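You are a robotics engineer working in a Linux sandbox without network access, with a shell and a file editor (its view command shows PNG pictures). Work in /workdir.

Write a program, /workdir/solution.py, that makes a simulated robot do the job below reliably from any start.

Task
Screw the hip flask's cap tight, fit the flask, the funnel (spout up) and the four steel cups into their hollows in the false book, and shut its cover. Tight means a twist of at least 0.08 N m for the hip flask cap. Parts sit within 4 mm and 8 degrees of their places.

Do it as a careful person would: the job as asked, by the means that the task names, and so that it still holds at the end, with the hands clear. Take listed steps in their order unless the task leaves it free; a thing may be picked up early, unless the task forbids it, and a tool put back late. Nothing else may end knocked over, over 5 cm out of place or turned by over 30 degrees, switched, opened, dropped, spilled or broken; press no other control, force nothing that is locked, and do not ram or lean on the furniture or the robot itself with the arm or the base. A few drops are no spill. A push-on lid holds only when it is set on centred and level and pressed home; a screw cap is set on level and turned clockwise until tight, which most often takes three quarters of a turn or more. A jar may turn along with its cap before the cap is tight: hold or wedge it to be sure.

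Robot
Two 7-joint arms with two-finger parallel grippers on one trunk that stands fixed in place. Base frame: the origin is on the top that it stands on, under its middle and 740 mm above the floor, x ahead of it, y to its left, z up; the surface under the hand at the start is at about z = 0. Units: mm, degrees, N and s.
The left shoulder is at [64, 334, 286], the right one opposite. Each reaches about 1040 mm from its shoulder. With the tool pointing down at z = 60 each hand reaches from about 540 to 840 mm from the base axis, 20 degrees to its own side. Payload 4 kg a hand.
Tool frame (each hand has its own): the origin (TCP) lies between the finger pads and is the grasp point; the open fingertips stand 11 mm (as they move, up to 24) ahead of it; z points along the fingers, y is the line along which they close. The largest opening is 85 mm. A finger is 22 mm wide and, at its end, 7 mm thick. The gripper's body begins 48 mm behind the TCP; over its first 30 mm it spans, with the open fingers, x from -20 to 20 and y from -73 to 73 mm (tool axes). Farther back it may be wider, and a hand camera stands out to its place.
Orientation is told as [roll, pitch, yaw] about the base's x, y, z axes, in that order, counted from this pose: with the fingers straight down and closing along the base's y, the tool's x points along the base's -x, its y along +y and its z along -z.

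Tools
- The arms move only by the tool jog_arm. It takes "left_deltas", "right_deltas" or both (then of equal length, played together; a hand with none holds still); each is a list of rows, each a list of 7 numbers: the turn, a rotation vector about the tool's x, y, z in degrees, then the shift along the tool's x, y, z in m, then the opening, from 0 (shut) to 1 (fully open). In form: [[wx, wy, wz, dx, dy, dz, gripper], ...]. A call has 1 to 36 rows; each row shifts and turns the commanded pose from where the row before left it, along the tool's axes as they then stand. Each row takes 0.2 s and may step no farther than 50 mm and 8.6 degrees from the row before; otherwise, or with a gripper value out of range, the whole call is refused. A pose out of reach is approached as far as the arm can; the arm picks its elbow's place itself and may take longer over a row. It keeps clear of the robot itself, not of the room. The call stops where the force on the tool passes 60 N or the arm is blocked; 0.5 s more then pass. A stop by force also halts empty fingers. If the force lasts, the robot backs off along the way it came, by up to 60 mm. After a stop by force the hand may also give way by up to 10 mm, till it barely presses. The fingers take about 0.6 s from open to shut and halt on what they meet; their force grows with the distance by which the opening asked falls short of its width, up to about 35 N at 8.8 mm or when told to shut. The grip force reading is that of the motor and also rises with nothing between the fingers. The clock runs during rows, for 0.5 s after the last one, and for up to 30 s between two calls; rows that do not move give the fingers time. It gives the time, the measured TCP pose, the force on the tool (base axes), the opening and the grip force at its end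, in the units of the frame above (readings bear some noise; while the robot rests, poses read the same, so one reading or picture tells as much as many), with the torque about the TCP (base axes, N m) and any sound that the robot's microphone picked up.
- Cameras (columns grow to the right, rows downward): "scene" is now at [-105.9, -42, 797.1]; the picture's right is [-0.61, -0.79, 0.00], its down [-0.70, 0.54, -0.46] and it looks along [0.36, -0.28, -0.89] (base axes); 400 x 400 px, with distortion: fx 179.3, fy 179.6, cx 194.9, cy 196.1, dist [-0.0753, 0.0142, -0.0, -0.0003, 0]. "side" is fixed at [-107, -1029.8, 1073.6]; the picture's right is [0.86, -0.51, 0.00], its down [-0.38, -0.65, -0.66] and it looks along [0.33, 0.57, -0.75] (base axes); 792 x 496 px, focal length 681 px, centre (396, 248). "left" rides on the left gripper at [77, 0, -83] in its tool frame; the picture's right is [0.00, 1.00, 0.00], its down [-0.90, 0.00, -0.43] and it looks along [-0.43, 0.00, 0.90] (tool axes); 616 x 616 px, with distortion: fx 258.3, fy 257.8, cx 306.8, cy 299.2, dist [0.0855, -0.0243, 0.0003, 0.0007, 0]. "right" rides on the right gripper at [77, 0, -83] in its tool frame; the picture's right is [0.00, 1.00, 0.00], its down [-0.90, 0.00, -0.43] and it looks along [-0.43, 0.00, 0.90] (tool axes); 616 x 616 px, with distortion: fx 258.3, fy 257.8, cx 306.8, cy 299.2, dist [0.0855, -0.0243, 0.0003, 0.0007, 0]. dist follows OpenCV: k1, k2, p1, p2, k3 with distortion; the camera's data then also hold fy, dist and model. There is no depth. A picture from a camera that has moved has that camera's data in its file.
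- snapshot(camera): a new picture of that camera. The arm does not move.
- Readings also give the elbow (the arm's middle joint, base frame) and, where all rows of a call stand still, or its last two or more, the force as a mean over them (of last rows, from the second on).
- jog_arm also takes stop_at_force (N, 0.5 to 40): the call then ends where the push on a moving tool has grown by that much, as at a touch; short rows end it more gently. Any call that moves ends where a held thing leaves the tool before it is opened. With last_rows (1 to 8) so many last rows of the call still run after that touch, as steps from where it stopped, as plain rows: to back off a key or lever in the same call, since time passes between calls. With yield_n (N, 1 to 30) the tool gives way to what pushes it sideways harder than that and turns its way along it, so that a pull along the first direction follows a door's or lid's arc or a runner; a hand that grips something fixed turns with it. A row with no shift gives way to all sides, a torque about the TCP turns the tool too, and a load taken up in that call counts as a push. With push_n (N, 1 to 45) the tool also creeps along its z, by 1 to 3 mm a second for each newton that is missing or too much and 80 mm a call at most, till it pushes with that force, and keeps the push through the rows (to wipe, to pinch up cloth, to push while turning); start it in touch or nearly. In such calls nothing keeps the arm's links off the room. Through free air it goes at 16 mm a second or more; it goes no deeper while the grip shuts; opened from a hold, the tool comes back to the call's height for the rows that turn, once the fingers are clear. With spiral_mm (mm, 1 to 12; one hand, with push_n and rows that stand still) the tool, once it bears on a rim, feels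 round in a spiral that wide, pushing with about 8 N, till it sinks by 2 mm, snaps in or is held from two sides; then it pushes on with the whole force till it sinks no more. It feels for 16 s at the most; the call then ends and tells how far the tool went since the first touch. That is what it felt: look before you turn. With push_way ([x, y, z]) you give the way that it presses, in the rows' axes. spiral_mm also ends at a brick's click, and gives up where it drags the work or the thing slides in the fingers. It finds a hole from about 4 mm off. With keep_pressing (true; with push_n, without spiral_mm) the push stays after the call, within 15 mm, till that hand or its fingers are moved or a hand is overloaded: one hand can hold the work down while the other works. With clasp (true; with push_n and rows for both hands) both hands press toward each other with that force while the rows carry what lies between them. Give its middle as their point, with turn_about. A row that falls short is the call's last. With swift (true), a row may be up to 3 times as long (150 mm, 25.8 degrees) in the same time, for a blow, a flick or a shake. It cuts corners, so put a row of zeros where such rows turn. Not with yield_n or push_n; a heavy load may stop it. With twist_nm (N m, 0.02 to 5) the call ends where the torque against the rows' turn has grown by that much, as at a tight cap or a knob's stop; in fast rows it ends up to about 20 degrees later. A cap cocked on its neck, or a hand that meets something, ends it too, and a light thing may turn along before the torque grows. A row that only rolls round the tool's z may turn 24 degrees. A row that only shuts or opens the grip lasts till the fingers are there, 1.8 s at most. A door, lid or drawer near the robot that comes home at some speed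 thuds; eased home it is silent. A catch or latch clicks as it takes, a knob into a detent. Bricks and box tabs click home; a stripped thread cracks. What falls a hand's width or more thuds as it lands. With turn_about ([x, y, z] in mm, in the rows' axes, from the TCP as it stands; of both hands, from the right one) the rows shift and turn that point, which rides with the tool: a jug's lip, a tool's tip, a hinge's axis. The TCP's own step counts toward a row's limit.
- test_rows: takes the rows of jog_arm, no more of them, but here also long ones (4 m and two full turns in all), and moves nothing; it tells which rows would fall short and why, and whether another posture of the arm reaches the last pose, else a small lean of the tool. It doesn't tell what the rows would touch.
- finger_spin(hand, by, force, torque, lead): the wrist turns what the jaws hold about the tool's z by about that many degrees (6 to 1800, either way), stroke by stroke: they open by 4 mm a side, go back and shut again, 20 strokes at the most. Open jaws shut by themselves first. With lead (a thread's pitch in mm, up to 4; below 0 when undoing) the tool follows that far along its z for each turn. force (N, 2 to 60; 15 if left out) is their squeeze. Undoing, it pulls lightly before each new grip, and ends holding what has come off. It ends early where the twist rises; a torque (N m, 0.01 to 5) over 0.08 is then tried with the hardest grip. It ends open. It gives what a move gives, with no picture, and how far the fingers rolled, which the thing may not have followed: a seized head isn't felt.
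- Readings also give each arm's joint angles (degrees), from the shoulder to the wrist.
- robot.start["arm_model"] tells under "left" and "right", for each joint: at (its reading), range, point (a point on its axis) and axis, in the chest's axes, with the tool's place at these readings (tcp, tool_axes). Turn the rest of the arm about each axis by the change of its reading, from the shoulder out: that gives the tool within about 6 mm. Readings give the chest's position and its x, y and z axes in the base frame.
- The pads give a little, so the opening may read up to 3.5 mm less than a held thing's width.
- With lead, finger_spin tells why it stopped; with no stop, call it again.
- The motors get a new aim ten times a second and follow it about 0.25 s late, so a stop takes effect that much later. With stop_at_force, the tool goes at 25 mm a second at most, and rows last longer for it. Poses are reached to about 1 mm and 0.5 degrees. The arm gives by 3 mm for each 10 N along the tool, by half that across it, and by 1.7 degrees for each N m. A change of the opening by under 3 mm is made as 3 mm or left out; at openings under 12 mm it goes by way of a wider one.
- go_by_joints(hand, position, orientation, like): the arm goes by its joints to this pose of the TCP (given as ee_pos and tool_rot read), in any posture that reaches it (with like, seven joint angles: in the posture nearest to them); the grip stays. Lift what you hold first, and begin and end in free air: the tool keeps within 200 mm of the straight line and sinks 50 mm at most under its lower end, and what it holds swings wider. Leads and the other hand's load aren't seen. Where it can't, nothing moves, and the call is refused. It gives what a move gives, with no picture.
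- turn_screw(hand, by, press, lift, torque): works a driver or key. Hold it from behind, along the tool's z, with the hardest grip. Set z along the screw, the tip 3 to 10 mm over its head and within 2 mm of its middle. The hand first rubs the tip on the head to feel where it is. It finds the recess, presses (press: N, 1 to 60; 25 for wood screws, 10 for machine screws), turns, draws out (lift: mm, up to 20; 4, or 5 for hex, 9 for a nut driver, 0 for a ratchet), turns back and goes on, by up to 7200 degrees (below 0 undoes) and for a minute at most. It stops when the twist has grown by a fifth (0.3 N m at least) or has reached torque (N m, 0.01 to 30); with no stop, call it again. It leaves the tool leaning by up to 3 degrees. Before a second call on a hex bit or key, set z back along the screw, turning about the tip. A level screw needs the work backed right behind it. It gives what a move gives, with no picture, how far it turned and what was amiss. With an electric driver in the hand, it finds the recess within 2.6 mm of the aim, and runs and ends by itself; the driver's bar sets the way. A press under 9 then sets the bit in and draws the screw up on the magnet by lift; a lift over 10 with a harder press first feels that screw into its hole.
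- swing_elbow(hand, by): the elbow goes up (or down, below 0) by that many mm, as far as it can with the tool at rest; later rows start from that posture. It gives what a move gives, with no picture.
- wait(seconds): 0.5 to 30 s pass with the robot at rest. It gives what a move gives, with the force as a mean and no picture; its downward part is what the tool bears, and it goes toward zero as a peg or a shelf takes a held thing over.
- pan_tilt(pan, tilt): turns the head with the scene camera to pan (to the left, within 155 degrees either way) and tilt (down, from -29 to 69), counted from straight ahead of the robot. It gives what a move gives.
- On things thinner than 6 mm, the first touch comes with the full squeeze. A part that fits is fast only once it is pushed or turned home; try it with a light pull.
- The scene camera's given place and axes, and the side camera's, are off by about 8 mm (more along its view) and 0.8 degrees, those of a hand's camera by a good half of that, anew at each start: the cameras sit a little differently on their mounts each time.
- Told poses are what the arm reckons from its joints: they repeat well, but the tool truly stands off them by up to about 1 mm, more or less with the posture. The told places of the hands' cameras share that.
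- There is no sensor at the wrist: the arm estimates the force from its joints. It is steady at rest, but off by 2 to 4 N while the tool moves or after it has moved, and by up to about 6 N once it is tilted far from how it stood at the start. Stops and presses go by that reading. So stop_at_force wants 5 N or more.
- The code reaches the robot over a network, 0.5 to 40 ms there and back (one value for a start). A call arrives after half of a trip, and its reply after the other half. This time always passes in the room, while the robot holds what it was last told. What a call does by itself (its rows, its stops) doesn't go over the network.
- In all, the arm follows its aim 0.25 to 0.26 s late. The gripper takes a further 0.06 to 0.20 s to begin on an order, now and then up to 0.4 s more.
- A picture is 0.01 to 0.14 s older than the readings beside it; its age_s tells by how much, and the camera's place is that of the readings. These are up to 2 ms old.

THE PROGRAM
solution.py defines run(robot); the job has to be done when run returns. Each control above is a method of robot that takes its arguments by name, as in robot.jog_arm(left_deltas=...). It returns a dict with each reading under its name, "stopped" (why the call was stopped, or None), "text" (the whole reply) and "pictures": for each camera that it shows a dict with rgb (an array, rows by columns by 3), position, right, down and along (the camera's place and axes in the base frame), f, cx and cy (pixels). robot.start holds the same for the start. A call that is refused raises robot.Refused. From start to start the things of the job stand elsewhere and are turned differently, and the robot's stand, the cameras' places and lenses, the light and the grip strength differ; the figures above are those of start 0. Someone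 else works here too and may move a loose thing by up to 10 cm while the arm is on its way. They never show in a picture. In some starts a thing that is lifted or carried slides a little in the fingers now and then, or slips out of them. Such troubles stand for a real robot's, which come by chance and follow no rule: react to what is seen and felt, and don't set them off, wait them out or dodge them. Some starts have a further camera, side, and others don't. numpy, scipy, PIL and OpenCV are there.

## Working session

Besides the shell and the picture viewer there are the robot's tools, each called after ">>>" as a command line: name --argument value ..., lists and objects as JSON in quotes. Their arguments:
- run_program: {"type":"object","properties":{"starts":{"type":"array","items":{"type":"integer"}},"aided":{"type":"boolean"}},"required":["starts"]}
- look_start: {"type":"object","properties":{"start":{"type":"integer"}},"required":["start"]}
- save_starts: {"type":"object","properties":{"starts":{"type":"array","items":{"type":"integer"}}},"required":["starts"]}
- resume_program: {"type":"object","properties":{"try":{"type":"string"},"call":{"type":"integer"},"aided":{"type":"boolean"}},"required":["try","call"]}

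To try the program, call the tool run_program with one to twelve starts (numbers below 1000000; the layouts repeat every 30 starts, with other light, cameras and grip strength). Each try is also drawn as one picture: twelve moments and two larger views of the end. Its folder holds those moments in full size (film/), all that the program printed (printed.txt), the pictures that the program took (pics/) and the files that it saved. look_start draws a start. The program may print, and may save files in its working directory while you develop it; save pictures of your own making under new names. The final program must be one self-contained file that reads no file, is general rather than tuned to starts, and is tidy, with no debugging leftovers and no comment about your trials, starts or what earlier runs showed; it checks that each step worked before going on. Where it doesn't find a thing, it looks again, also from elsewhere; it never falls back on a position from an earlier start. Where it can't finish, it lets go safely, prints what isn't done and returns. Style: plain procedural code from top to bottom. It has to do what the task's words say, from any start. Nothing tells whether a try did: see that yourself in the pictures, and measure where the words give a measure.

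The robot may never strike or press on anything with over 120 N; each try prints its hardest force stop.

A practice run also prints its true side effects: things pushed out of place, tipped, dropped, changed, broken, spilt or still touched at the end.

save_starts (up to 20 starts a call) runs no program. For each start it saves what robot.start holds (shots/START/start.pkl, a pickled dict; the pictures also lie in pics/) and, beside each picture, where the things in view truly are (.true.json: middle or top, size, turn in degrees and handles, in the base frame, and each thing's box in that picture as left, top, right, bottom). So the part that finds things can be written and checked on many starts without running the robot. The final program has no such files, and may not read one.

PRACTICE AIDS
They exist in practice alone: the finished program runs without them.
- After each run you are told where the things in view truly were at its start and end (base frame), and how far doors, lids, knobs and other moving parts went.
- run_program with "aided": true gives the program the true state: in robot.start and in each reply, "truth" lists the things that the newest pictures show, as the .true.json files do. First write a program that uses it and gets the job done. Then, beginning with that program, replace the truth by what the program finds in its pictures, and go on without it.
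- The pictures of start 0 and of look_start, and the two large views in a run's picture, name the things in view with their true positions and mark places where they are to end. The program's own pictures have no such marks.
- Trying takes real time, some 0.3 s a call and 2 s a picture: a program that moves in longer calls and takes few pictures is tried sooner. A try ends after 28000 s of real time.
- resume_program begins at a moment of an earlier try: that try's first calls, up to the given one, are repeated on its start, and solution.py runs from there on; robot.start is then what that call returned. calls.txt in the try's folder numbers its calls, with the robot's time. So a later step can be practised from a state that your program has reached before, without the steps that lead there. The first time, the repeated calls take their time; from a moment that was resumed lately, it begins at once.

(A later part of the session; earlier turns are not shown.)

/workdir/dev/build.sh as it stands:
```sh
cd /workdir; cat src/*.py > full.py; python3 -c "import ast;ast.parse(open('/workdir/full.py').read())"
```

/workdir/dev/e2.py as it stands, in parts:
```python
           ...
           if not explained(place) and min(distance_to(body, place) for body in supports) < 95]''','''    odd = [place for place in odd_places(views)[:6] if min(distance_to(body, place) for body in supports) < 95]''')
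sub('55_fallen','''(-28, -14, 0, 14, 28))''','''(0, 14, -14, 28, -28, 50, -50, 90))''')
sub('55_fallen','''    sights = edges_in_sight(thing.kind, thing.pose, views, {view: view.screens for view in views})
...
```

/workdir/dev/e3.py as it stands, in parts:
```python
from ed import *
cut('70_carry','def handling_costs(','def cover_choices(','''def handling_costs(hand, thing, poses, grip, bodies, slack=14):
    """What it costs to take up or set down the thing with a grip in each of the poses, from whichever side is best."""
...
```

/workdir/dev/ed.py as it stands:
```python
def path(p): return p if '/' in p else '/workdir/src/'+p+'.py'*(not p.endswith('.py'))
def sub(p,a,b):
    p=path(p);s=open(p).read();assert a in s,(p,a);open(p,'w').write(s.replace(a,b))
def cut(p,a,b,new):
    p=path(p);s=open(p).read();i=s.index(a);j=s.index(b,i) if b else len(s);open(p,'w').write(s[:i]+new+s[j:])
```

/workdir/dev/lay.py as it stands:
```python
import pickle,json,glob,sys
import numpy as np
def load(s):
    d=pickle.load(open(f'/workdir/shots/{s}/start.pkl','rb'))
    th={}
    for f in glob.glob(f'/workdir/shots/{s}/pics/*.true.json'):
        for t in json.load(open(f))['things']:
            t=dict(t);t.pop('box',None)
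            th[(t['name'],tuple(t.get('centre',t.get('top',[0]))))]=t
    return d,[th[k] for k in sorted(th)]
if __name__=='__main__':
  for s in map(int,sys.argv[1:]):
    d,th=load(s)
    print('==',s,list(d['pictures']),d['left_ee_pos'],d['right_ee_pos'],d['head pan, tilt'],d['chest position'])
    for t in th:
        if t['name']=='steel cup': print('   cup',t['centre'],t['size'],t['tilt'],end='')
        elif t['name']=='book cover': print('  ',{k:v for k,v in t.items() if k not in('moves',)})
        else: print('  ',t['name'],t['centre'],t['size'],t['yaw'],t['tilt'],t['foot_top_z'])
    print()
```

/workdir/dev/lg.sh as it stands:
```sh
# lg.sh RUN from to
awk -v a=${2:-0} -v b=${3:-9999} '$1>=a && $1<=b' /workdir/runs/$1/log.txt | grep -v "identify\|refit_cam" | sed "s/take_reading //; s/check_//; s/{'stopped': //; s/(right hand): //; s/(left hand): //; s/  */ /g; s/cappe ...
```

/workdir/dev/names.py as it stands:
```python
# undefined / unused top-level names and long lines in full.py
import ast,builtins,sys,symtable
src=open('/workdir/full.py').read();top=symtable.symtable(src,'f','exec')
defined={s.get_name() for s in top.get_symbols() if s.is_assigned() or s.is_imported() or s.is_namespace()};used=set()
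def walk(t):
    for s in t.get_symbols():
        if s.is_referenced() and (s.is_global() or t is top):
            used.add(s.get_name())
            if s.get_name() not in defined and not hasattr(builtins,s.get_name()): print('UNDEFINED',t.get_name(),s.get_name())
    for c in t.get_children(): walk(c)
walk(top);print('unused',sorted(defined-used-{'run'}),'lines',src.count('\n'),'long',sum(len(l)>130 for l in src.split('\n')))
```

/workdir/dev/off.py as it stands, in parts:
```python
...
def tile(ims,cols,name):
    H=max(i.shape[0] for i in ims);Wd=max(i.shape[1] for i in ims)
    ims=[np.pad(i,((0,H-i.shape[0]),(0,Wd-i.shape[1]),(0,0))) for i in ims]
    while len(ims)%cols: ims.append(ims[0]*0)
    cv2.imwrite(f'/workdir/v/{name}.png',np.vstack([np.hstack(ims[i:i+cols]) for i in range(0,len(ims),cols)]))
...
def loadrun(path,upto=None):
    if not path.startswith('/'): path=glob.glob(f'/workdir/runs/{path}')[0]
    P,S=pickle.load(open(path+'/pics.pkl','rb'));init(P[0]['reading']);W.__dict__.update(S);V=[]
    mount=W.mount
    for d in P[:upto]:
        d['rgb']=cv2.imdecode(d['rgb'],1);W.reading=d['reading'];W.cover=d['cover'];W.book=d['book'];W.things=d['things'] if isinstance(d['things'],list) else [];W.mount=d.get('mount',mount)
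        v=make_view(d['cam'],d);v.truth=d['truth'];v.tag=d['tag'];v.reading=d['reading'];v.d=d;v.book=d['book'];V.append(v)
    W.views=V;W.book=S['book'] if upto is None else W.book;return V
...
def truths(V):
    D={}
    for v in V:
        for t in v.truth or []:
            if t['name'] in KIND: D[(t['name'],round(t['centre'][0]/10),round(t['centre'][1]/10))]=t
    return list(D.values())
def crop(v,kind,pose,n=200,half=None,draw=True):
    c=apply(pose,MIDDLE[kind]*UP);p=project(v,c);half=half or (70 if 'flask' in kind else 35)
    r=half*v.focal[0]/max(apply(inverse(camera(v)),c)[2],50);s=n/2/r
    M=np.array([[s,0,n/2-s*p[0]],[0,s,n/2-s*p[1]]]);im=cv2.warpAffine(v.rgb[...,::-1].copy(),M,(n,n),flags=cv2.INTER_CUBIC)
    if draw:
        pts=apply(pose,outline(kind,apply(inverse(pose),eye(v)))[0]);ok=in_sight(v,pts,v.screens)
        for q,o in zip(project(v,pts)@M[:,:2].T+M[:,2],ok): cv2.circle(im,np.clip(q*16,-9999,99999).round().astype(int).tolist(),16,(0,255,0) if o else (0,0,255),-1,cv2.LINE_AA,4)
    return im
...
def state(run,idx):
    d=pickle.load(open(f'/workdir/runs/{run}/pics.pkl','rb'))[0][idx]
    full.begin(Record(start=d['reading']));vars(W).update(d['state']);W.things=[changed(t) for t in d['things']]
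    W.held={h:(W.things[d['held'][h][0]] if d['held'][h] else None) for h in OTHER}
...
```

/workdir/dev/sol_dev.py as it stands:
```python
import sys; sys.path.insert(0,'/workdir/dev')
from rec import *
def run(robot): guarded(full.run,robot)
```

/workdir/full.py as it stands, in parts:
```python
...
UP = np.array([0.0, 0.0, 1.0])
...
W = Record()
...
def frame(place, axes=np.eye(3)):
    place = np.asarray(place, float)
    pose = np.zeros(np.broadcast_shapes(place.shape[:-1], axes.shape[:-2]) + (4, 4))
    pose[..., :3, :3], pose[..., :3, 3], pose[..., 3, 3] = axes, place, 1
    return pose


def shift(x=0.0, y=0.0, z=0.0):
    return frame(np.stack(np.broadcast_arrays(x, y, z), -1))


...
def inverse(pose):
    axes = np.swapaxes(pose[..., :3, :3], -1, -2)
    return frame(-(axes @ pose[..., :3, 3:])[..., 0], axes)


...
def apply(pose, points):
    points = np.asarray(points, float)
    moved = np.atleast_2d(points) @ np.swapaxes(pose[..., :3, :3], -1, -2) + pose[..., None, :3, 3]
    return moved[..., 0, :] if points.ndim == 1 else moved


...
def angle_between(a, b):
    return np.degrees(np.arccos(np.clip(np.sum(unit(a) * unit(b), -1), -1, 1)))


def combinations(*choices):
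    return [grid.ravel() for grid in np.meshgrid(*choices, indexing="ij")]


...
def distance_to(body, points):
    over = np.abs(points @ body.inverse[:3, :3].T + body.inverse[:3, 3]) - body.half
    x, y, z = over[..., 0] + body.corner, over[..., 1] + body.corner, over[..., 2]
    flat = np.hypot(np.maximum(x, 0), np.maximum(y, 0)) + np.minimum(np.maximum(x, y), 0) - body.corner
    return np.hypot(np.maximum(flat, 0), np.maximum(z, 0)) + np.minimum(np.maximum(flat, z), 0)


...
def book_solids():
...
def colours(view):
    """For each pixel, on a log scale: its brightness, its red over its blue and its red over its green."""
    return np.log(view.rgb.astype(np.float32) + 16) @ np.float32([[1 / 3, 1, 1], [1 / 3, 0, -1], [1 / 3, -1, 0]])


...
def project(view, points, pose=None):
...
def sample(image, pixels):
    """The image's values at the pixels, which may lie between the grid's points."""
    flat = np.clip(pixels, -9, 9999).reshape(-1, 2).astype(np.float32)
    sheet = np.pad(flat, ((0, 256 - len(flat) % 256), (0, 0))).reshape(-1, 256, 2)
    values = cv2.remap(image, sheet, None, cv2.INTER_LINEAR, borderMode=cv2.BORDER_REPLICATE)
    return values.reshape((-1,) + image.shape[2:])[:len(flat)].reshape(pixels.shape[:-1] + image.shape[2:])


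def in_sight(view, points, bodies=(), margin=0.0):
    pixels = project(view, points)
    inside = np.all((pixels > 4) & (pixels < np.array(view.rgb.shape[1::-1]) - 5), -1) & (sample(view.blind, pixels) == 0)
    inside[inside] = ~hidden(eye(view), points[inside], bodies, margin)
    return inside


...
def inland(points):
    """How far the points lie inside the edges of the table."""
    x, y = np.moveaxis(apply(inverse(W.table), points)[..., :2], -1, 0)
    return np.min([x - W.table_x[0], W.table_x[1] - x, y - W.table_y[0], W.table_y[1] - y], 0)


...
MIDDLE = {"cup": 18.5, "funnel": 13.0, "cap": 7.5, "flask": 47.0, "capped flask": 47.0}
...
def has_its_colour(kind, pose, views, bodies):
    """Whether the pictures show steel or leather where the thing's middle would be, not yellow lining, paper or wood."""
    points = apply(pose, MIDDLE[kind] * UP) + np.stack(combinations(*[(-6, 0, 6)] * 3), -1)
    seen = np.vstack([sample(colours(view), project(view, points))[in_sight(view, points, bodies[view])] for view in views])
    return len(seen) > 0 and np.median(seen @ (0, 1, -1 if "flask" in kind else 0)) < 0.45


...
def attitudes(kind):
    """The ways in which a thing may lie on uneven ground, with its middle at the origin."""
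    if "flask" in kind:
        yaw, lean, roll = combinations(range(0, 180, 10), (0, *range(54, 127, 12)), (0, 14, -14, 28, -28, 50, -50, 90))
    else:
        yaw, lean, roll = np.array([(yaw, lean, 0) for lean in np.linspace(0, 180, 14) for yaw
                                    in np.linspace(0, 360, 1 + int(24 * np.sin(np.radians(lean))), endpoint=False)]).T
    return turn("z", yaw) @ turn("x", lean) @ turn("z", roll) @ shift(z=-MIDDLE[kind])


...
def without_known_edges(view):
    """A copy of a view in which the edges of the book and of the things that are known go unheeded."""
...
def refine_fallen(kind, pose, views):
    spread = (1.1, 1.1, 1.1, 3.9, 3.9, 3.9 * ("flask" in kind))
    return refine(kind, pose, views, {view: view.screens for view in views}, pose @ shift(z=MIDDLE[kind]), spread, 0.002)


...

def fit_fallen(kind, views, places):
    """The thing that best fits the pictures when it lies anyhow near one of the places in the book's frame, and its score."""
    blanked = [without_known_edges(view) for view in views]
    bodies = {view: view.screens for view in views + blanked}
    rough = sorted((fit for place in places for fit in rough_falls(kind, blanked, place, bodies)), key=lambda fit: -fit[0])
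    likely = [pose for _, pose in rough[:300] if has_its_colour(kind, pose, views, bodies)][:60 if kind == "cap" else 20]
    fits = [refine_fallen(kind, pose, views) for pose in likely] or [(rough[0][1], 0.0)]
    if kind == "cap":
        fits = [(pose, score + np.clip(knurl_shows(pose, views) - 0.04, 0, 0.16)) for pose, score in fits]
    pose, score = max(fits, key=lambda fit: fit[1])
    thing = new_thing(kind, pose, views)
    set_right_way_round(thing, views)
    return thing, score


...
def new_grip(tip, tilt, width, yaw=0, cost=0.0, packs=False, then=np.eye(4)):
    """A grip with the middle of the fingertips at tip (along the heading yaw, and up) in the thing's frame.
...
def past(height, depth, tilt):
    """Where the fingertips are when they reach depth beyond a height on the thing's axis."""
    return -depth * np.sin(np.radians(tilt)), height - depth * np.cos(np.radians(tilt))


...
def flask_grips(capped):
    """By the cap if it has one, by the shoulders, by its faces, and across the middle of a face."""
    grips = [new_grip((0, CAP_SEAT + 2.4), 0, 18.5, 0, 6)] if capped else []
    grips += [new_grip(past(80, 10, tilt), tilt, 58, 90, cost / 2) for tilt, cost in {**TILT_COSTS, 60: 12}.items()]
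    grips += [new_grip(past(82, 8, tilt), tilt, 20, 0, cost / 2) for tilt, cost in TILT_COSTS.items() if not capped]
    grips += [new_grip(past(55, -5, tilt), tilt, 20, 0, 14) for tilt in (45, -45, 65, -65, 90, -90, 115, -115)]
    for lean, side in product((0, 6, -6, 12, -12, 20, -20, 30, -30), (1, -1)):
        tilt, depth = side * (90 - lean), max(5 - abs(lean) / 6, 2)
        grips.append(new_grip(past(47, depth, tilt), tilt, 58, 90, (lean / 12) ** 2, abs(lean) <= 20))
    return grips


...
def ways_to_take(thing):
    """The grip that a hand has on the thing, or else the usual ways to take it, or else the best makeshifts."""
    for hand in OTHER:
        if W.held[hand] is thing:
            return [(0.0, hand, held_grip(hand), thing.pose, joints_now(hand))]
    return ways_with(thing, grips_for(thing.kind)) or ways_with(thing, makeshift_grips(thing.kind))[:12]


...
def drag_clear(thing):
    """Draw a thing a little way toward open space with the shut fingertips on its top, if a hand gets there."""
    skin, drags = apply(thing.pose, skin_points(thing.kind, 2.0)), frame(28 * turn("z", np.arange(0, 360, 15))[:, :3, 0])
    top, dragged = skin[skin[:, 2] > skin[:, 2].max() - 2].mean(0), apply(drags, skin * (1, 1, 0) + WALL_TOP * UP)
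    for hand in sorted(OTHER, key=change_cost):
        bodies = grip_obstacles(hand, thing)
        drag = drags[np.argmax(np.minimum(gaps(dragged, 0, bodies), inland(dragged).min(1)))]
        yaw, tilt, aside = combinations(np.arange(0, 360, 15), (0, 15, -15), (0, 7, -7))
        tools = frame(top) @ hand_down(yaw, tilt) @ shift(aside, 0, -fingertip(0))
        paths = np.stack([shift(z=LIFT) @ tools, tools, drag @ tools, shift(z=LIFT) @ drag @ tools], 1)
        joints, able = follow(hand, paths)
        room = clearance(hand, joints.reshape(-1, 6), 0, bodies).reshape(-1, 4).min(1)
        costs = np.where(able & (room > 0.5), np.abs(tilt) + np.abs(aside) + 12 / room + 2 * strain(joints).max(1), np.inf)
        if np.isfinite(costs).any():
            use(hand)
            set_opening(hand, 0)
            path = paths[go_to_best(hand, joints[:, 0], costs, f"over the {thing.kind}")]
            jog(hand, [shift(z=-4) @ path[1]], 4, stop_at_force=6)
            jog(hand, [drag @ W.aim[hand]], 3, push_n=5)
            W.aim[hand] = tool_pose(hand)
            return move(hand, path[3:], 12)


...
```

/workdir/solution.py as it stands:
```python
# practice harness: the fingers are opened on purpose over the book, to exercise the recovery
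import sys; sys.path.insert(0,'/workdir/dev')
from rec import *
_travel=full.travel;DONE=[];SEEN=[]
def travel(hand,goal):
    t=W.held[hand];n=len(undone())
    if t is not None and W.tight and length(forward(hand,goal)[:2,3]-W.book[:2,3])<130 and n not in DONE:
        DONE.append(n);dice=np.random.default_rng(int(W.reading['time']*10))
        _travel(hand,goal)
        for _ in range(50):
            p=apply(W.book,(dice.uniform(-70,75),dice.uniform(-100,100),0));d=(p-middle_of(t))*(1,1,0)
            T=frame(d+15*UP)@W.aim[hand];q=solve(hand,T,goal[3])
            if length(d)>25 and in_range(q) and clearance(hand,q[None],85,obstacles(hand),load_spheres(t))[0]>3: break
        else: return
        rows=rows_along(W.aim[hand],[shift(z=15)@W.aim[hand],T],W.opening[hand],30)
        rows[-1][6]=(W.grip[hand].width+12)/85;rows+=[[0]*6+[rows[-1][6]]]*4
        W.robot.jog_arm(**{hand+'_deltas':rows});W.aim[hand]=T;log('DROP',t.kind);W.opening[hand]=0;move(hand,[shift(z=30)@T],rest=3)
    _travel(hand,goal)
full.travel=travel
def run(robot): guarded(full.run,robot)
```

>>> run_program --starts '[153,155,159,162]' --aided true

```text
start 153: the program ran to its end; ended at 1734 s after 996 calls; force stops 0; side effects: none; picture: runs/040_start153/film.png
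truly, at the start (base frame, mm): false book middle [351.0, -331.0, 24.0], turned -132.0 degrees; hip flask middle [683.0, -646.0, 53.0], turned 156.0 degrees; small steel funnel middle [532.0, -551.0, 19.0], turned 14.0 degrees; steel cup middle [253.0, -513.0, 18.0], turned -19.0 degrees; steel cup middle [357.0, -668.0, 18.0], turned 86.0 degrees; steel cup middle [177.0, -203.0, 18.0], turned -23.0 degrees; steel cup middle [173.0, -454.0, 18.0], turned -130.0 degrees; hip flask cap middle [438.0, -543.0, 8.0], turned -114.0 degrees; book cover middle [464.0, -206.0, 94.0], turned to 150.0 degrees (shut 0.0, open 150.0)
truly, at the end (base frame, mm): false book middle [352.0, -332.0, 24.0], turned -132.0 degrees; hip flask middle [345.0, -285.0, 16.0], turned 48.0 degrees; small steel funnel middle [428.0, -360.0, 25.0], turned -42.0 degrees; steel cup middle [300.0, -348.0, 24.0], turned 16.0 degrees; steel cup middle [341.0, -383.0, 24.0], turned 128.0 degrees; steel cup middle [260.0, -311.0, 24.0], turned 126.0 degrees; steel cup middle [380.0, -422.0, 24.0], turned -122.0 degrees; hip flask cap middle [382.0, -319.0, 16.0], turned -132.0 degrees
truly, parts that move: book cover turns from 0 (shut) to 150 (open) degrees: 150 at the start, -0 to 150 on the way, -0 at the end
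At 319 s: the capped flask has slipped out of the fingers.
At 479 s: the funnel has slipped out of the fingers.
At 611 s: the cup has slipped out of the fingers.
At 715 s: the cup has slipped out of the fingers.
At 802 s: the cup has slipped out of the fingers.
At 903 s: the cup has slipped out of the fingers.
At 1082 s: the cup has slipped out of the fingers.
At 1146 s: the cup lay where no hand could grip it.
At 1565 s: the cup lay where no hand could grip it.
The job is done.
real 2576 sim 1733.8 MB 502

start 155: the program ran to its end; ended at 4032 s after 1545 calls; force stops 0; side effects: none; picture: runs/040_start155/film.png
truly, at the start (base frame, mm): false book middle [333.0, -263.0, 24.0], turned -152.0 degrees; hip flask middle [274.0, -496.0, 53.0], turned 73.0 degrees; small steel funnel middle [324.0, -612.0, 19.0], turned -169.0 degrees; steel cup middle [447.0, -592.0, 18.0], turned -32.0 degrees; steel cup middle [574.0, -619.0, 18.0], turned -121.0 degrees; steel cup middle [199.0, -49.0, 18.0], turned -155.0 degrees; steel cup middle [0.0, -128.0, 18.0], turned 76.0 degrees; hip flask cap middle [245.0, -565.0, 8.0], turned 116.0 degrees; book cover middle [481.0, -185.0, 94.0], turned to 150.0 degrees (shut 0.0, open 150.0)
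truly, at the end (base frame, mm): false book middle [333.0, -262.0, 24.0], turned -152.0 degrees; hip flask middle [315.0, -344.0, 48.0], turned -162.0 degrees; small steel funnel middle [324.0, -612.0, 19.0], turned -169.0 degrees; steel cup middle [447.0, -592.0, 18.0], turned -32.0 degrees; steel cup middle [574.0, -619.0, 18.0], turned -121.0 degrees; steel cup middle [199.0, -49.0, 18.0], turned -155.0 degrees; steel cup middle [0.0, -128.0, 18.0], turned 76.0 degrees; hip flask cap middle [336.0, -389.0, 57.0], turned -122.0 degrees
truly, parts that move: book cover turns from 0 (shut) to 150 (open) degrees: 150 at the start, 91.7 to 150 on the way, 91.7 at the end
At 288 s: the capped flask has slipped out of the fingers.
At 855 s: a capped flask is nowhere to be seen.
At 1137 s: the capped flask lay where no hand could grip it.
At 1251 s: the capped flask lay where no hand could grip it.
At 1707 s: a capped flask is nowhere to be seen.
At 2039 s: a capped flask is nowhere to be seen.
At 2459 s: the capped flask is not where it was.
At 2566 s: the capped flask lay where no hand could grip it.
At 3155 s: the capped flask lay where no hand could grip it.
At 3598 s: the capped flask lay where no hand could grip it.
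At 4027 s: the capped flask lay where no hand could grip it.
Not done: a capped flask is not in its hollow; a cup is not in its hollow; a cup is not in its hollow; a cup is not in its hollow; a cup is not in its hollow; a funnel is not in its hollow; the cover is not shut.
real 9268 sim 4032.3 MB 638

start 159: the program ran to its end; ended at 1335 s after 785 calls; force stops 0; side effects: none; picture: runs/040_start159/film.png
truly, at the start (base frame, mm): false book middle [387.0, -287.0, 24.0], turned -77.0 degrees; hip flask middle [272.0, -589.0, 53.0], turned 12.0 degrees; small steel funnel middle [363.0, -573.0, 19.0], turned -133.0 degrees; steel cup middle [285.0, -454.0, 18.0], turned -139.0 degrees; steel cup middle [483.0, -529.0, 18.0], turned 156.0 degrees; steel cup middle [158.0, -81.0, 18.0], turned 53.0 degrees; steel cup middle [31.0, -206.0, 18.0], turned 104.0 degrees; hip flask cap middle [373.0, -664.0, 8.0], turned -16.0 degrees; book cover middle [349.0, -123.0, 94.0], turned to 150.0 degrees (shut 0.0, open 150.0)
truly, at the end (base frame, mm): false book middle [389.0, -290.0, 24.0], turned -76.0 degrees; hip flask middle [346.0, -269.0, 16.0], turned -76.0 degrees; small steel funnel middle [456.0, -242.0, 25.0], turned -149.0 degrees; steel cup middle [426.0, -328.0, 24.0], turned 144.0 degrees; steel cup middle [320.0, -353.0, 24.0], turned 3.0 degrees; steel cup middle [374.0, -340.0, 24.0], turned -24.0 degrees; steel cup middle [478.0, -315.0, 24.0], turned -177.0 degrees; hip flask cap middle [395.0, -257.0, 16.0], turned -76.0 degrees
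truly, parts that move: book cover turns from 0 (shut) to 150 (open) degrees: 150 at the start, -0 to 150 on the way, -0 at the end
At 317 s: the capped flask has slipped out of the fingers.
At 468 s: the funnel has slipped out of the fingers.
At 601 s: the cup has slipped out of the fingers.
At 722 s: the cup has slipped out of the fingers.
At 898 s: the cup did not come to lie between the fingers.
At 970 s: the cup has slipped out of the fingers.
At 1146 s: the cup has slipped out of the fingers.
The job is done.
real 2008 sim 1334.9 MB 434

start 162: the program ran to its end; ended at 1092 s after 635 calls; force stops 0; side effects: none; picture: runs/040_start162/film.png
truly, at the start (base frame, mm): false book middle [327.0, -376.0, 24.0], turned -85.0 degrees; hip flask middle [583.0, -518.0, 53.0], turned 80.0 degrees; small steel funnel middle [517.0, -646.0, 19.0], turned -20.0 degrees; steel cup middle [409.0, -630.0, 18.0], turned -95.0 degrees; steel cup middle [604.0, -717.0, 18.0], turned 163.0 degrees; steel cup middle [-16.0, -237.0, 18.0], turned 5.0 degrees; steel cup middle [80.0, -133.0, 18.0], turned 0.0 degrees; hip flask cap middle [586.0, -657.0, 8.0], turned -9.0 degrees; book cover middle [312.0, -209.0, 94.0], turned to 150.0 degrees (shut 0.0, open 150.0)
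truly, at the end (base frame, mm): false book middle [327.0, -377.0, 24.0], turned -85.0 degrees; hip flask middle [289.0, -351.0, 16.0], turned -85.0 degrees; small steel funnel middle [401.0, -339.0, 25.0], turned 10.0 degrees; steel cup middle [251.0, -430.0, 24.0], turned 100.0 degrees; steel cup middle [304.0, -426.0, 24.0], turned -100.0 degrees; steel cup middle [358.0, -422.0, 24.0], turned 24.0 degrees; steel cup middle [411.0, -415.0, 24.0], turned 0.0 degrees; hip flask cap middle [339.0, -346.0, 16.0], turned -85.0 degrees
truly, parts that move: book cover turns from 0 (shut) to 150 (open) degrees: 150 at the start, -0 to 150 on the way, -0 at the end
At 279 s: the capped flask has slipped out of the fingers.
At 431 s: the funnel has slipped out of the fingers.
At 552 s: the cup has slipped out of the fingers.
At 663 s: the cup has slipped out of the fingers.
At 748 s: the cup has slipped out of the fingers.
At 894 s: the right hand did not get there: stopped in row 7 (right hand): the force on the tool changed by as much as was asked; the commanded pose now lies on the row's line, as far along as the tool got.
At 954 s: the cup has slipped out of the fingers.
The job is done.
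real 1745 sim 1092.0 MB 397
```

```bash
cd /workdir/dev && cp sol_dev.py ../solution.py; sh lg.sh 040_start155 280 2600 | grep "fit_fallen\|borne\|drag\|resting\|PLAN\|FORCE" | cut -c1-120 | head -40; cat > t26.py <<'E'
from off import *
run,a,b,name=sys.argv[1],int(sys.argv[2]),int(sys.argv[3]),sys.argv[4]
V=loadrun(run,b);state(run,b-1)
U=V[a:b];t=[t for t in truths(U) if t['name']==name][0];print(t,apply(inverse(W.book),t['centre']))
pose=frame(t['centre'])@shift(z=-7.5)
tile([crop(v,'cap',pose,300,90,False) for v in U],4,'a')
E
```

```text
352.2 fit_fallen G 0.26 [-3 95 67] err[69.4 -1.3 25.8] tilt 2/80 pics 35 (246s)
397.3 fit_fallen G 0.21 [181 287 44] err[ -8.5 -258.9 -7.8] tilt 132/80 pics 38 (48s) MB 322
438.8 fit_fallen G 0.28 [ 47 -194 45] err[-111.7 230.7 3.3] tilt 11/80 pics 41 (28s)
478.8 fit_fallen G 0.41 [-192 111 151] err[239.2 70.7 100.4] tilt 124/80 pics 44 (140s)
516.0 borne_out G False err[239.3 70.8 99.8] tilt 125/80 
757.2 fit_fallen G 0.26 [ 80 -91 77] err[-96. 126.6 25.6] tilt 132/80 pics 72 (146s)
799.8 fit_fallen G 0.26 [171 305 45] err[ 15.8 -264.6 1.2] tilt 52/80 pics 75 (30s)
855.2 fit_fallen G 0.28 [-109 -67 46] err[ 87.4 192.5 4.9] tilt 1/80 pics 78 (25s)
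1084.9 fit_fallen G 0.55 [56 57 47] err[ 1.2 -0.3 0.8] tilt 80/80 pics 101 (142s)
1124.6 borne_out G True err[ 1.2 -0.2 0.6] tilt 80/80 
1124.6 PLAN NONE 
1133.0 right [318.8, -379.6, 103.8] 'row 15 FORCE'} 
1137.3 drag_clear G [56 57 47] (10s)
1196.5 fit_fallen G 0.66 [56 56 47] err[ 0.4 -0.9 0.3] tilt 79/80 pics 111 (128s)
1234.3 borne_out G True err[ 0.6 -0.9 0.1] tilt 80/80 
1234.3 PLAN NONE 
1246.7 right [316.4, -379.8, 102.8] 'row 15 FORCE'} 
1251.0 drag_clear G [55 56 47] (14s)
1289.3 fit_fallen G 0.44 [ 81 -87 82] err[-95. 126. 33.4] tilt 102/80 pics 119 (145s)
1325.5 borne_out G False err[-95. 126. 33.5] tilt 102/80 
1342.0 fit_fallen G 0.16 [ 148 -278 46] err[-240.1 259.3 4.9] tilt 3/80 pics 124 (24s)
1387.8 fit_fallen G 0.21 [ 227 -276 53] err[-313.2 217.2 8.6] tilt 57/80 pics 127 (29s)
1615.4 fit_fallen G 0.27 [-4 96 68] err[69. -1.3 26.1] tilt 3/80 pics 150 (153s)
1663.6 fit_fallen G 0.21 [167 292 34] err[ 12.6 -252.3 -18.2] tilt 136/80 pics 153 (29s)
1706.7 fit_fallen G 0.22 [ 3 -247 57] err[-102.4 299.8 13.3] tilt 53/80 pics 156 (30s)
1940.9 fit_fallen G 0.23 [ 3 119 95] err[ 73.9 -24.6 53.1] tilt 9/80 pics 181 (151s)
1985.2 fit_fallen G 0.22 [181 288 46] err[ -9.8 -260.3 -5.6] tilt 127/80 pics 184 (26s)
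2039.4 fit_fallen G 0.24 [ 268 -332 44] err[-366.9 249.2 -1.2] tilt 65/80 pics 187 (26s)
2268.0 fit_fallen G 0.26 [ 84 -117 66] err[-113.2 150. 17.7] tilt 102/80 pics 210 (135s)
2320.9 fit_fallen G 0.16 [ 198 -295 40] err[-296. 247. -4.1] tilt 55/80 pics 213 (24s)
2369.6 fit_fallen G 0.76 [-87 90 93] err[140.7 42.7 51.3] tilt 3/80 pics 216 (24s)
2403.7 borne_out G True err[142.7 44.5 49.6] tilt 4/80 
2403.7 PLAN G [ 453 -302 44] right tilt 0 w58 cost 85 cover 150 final False to [ 526 -735 0] (14s)
2439.3 PLAN G [ 453 -302 44] right tilt 0 w58 cost 48 cover 149 final False to [ 526 -735 0] (14s)
2459.1 resting TROUBLE the G is not where it was [0.24, 0.12]
2514.2 fit_fallen G 0.42 [56 57 45] err[-0.7 -1. -1.2] tilt 80/80 pics 228 (175s)
2553.3 borne_out G True err[ 0.6 -0.3 -0.1] tilt 80/80 
2553.3 PLAN NONE 
2561.4 right [316.5, -378.8, 102.4] 'row 15 FORCE'} 
2565.7 drag_clear G [54 56 46] (12s)
```

```bash
cd /workdir/dev && cat ../solution.py && cat > t26.py <<'E'
from off import *
run,name=sys.argv[1],sys.argv[2];I=list(map(int,sys.argv[3:]))
V=loadrun(run,max(I)+1);state(run,max(I))
U=[V[i] for i in I];t=[t for t in truths(U) if t['name']==name][0];print(t,apply(inverse(W.book),t['centre']))
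pose=frame(t['centre'])@shift(z=-7.5)
tile([crop(v,'cap',pose,330,130,False) for v in U],3,'a')
E
python t26.py 040_start155 'hip flask' 32 33 34 108 109 110
```

```text
import sys; sys.path.insert(0,'/workdir/dev')
from rec import *
def run(robot): guarded(full.run,robot)
{'name': 'hip flask', 'centre': [313.0, -344.0, 48.0], 'size': [58.0, 20.0, 106.0], 'yaw': -164.0, 'tilt': 80, 'foot_top_z': [11.0, 85.0]} [56.1 61.8 48. ]
```

View /workdir/v/a.png

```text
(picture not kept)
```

```bash
cd /workdir/dev && python - <<'E'
from ed import *
sub('55_fallen','''        yaw, lean, roll = combinations(range(0, 180, 10), (0, *range(54, 127, 12)), (0, 14, -14, 28, -28, 50, -50, 90))
''','''        yaw, lean, roll = np.hstack([combinations(range(0, 360, 10), range(42, 139, 12), range(-75, 91, 15)),
                                     combinations(range(0, 180, 10), 0, 0)])
''')
sub('55_fallen','''def fit_fallen(kind, views, places):''','''def reddest(views, places):
    """The point near the places in the book's frame that looks most like the flask's leather in all the pictures."""
    points = np.vstack([np.stack(combinations(range(-42, 43, 6), range(-42, 43, 6), range(-12, 40, 8)), -1) + place
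                        for place in places])
    around = apply(W.book, points)[:, None] + np.stack(combinations((-14, 0, 14), (-14, 0, 14), (-7, 7)), -1)
    reds = [sample(colours(view), project(view, around))[..., 2] * in_sight(view, around, view.screens) for view in views]
    return points[np.argmax(np.sum(np.mean(np.clip(reds, 0.3, 0.55), -1) ** 0.5, 0))]


def fit_fallen(kind, views, places):''')
sub('55_fallen','''    blanked = [without_known_edges(view) for view in views]
''','''    blanked, places = [without_known_edges(view) for view in views], [reddest(views, places)] if "flask" in kind else places
''')
sub('55_fallen','''    likely = [pose for _, pose in rough[:300] if has_its_colour(kind, pose, views, bodies)][:60 if kind == "cap" else 20]
    fits = [refine_fallen(kind, pose, views) for pose in likely] or [(rough[0][1], 0.0)]
''','''    likely = [pose for _, pose in rough[:300]
              if has_its_colour(kind, pose, views, bodies) and distance_to(book_solids()[-1], apply(pose, MIDDLE[kind] * UP)) > 4]
    fits = [refine_fallen(kind, pose, views) for pose in likely[:60 if kind == "cap" else 20]] or [(rough[0][1], 0.0)]
''')
sub('70_carry','''    grips += [new_grip(past(55, -5, tilt), tilt, 20, 0, 14) for tilt in (45, -45, 65, -65, 90, -90, 115, -115)]
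''','''    grips += [new_grip(past(55, -5, tilt), tilt, 20, 0, 14) for tilt in (45, -45, 65, -65, 90, -90, 115, -115)]
    grips += [new_grip(past(49, -15, tilt), tilt, 20, 0, 24) for tilt in (90, -90)]
''')
sub('70_carry','''inland(dragged).min(1)))]''','''inland(dragged).min(1)) + 10 * W.dice.random(len(drags)))]''')
E
sh build.sh; python names.py; cat > t28.py <<'E'
from off import *
places=list(product((-38,42),(-76,0,76),(25,)))
for run,ns in eval(sys.argv[1]):
    V=loadrun(run,max(ns)+2)
    for n in ns:
        state(run,n-1);U=V[n-3:n];x=[t for t in truths(V[n-3:n+2]) if t['name']=='hip flask'][0];t0=time.time()
        r=reddest(U,places)-apply(inverse(W.book),x['centre'])
        t,s=fit_fallen('capped flask',U,places);W.things.append(t);W.clutter=[]
        print(run,n,r,round(s,2),apply(t.pose,53*UP)-x['centre'],int(angle_between(t.pose[:3,2],UP)),x['tilt'],round(time.time()-t0),[(round(c),h,g.tilt,g.width,g.slack) for c,h,g,*_ in ways_to_take(t)][:2],flush=True)
E
grep -h "fit_fallen capped" ../runs/040_start15[39]/log.txt ../runs/040_start162/log.txt ../runs/033*/log.txt | cut -c1-110 | head -8; export OMP_NUM_THREADS=1; (python t28.py "[('040_start155',(35,72,101,111))]" >/tmp/a & python t28.py "[('040_start155',(119,150,181,210))]" > /tmp/b; wait); cat /tmp/a /tmp/b
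```

```text
unused [] lines 2478 long 0
390.5 fit_fallen capped flask 0.61 [-18   4  28] err[ 0.3 -0.8  0.2] tilt 90/90 pics 41 (270s)
391.3 fit_fallen capped flask 0.48 [25 45 28] err[0.3 0.4 0.1] tilt 90/90 pics 35 (270s)
350.5 fit_fallen capped flask 0.71 [34 83 46] err[-0.   0.5  0.5] tilt 67/66 pics 37 (287s)
040_start155 35 [-3.4  1.8 -3. ] 0.39 [-1.5 -0.4  4.3] 84 80 98 []
040_start155 72 [ -3.5 -10.3  -3. ] 0.28 [-20.4  -1.2  14.6] 39 80 83 [(6, 'right', 45, 58, 14), (7, 'right', -45, 58, 14)]
040_start155 101 [ -9.5 -22.3 -27. ] 0.71 [1.  0.  0.4] 80 80 85 []
040_start155 111 [-2.1  2.2 -3. ] 0.66 [ 0.4 -0.8  0.3] 79 80 86 []
040_start155 119 [-2.6  1.3 -3. ] 0.43 [-4.2 -0.8  5.9] 82 80 91 [(38, 'right', 78, 58, 8), (39, 'right', 70, 58, 8)]
040_start155 150 [-2.6  1.3 -3. ] 0.69 [ 1.2 -0.1 -0. ] 79 80 95 []
040_start155 181 [-2.6  1.3 -3. ] 0.25 [-8.4 -2.2  8.4] 84 80 88 [(2, 'right', -90, 58, 14), (2, 'right', -96, 58, 14)]
040_start155 210 [ -2.6 -16.7 -11. ] 0.28 [-23.2  17.6  12.1] 143 80 81 [(9, 'right', -120, 58, 14), (23, 'left', -110, 58, 14)]
```

```bash
cd /workdir; ls; wc -l src/*.py full.py
```

```text
__pycache__
dev
full.py
log.txt
pics
runs
shots
solution.py
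src
start0
v
    53 src/00_head.py
   276 src/10_geom.py
   212 src/20_motion.py
   134 src/30_cam.py
   109 src/40_book.py
   132 src/45_things.py
   198 src/50_find.py
   152 src/55_fallen.py
   280 src/60_look.py
   491 src/70_carry.py
   133 src/75_cover.py
   206 src/80_cap.py
    20 src/85_pack.py
    82 src/90_run.py
  2478 full.py
  4956 total
```

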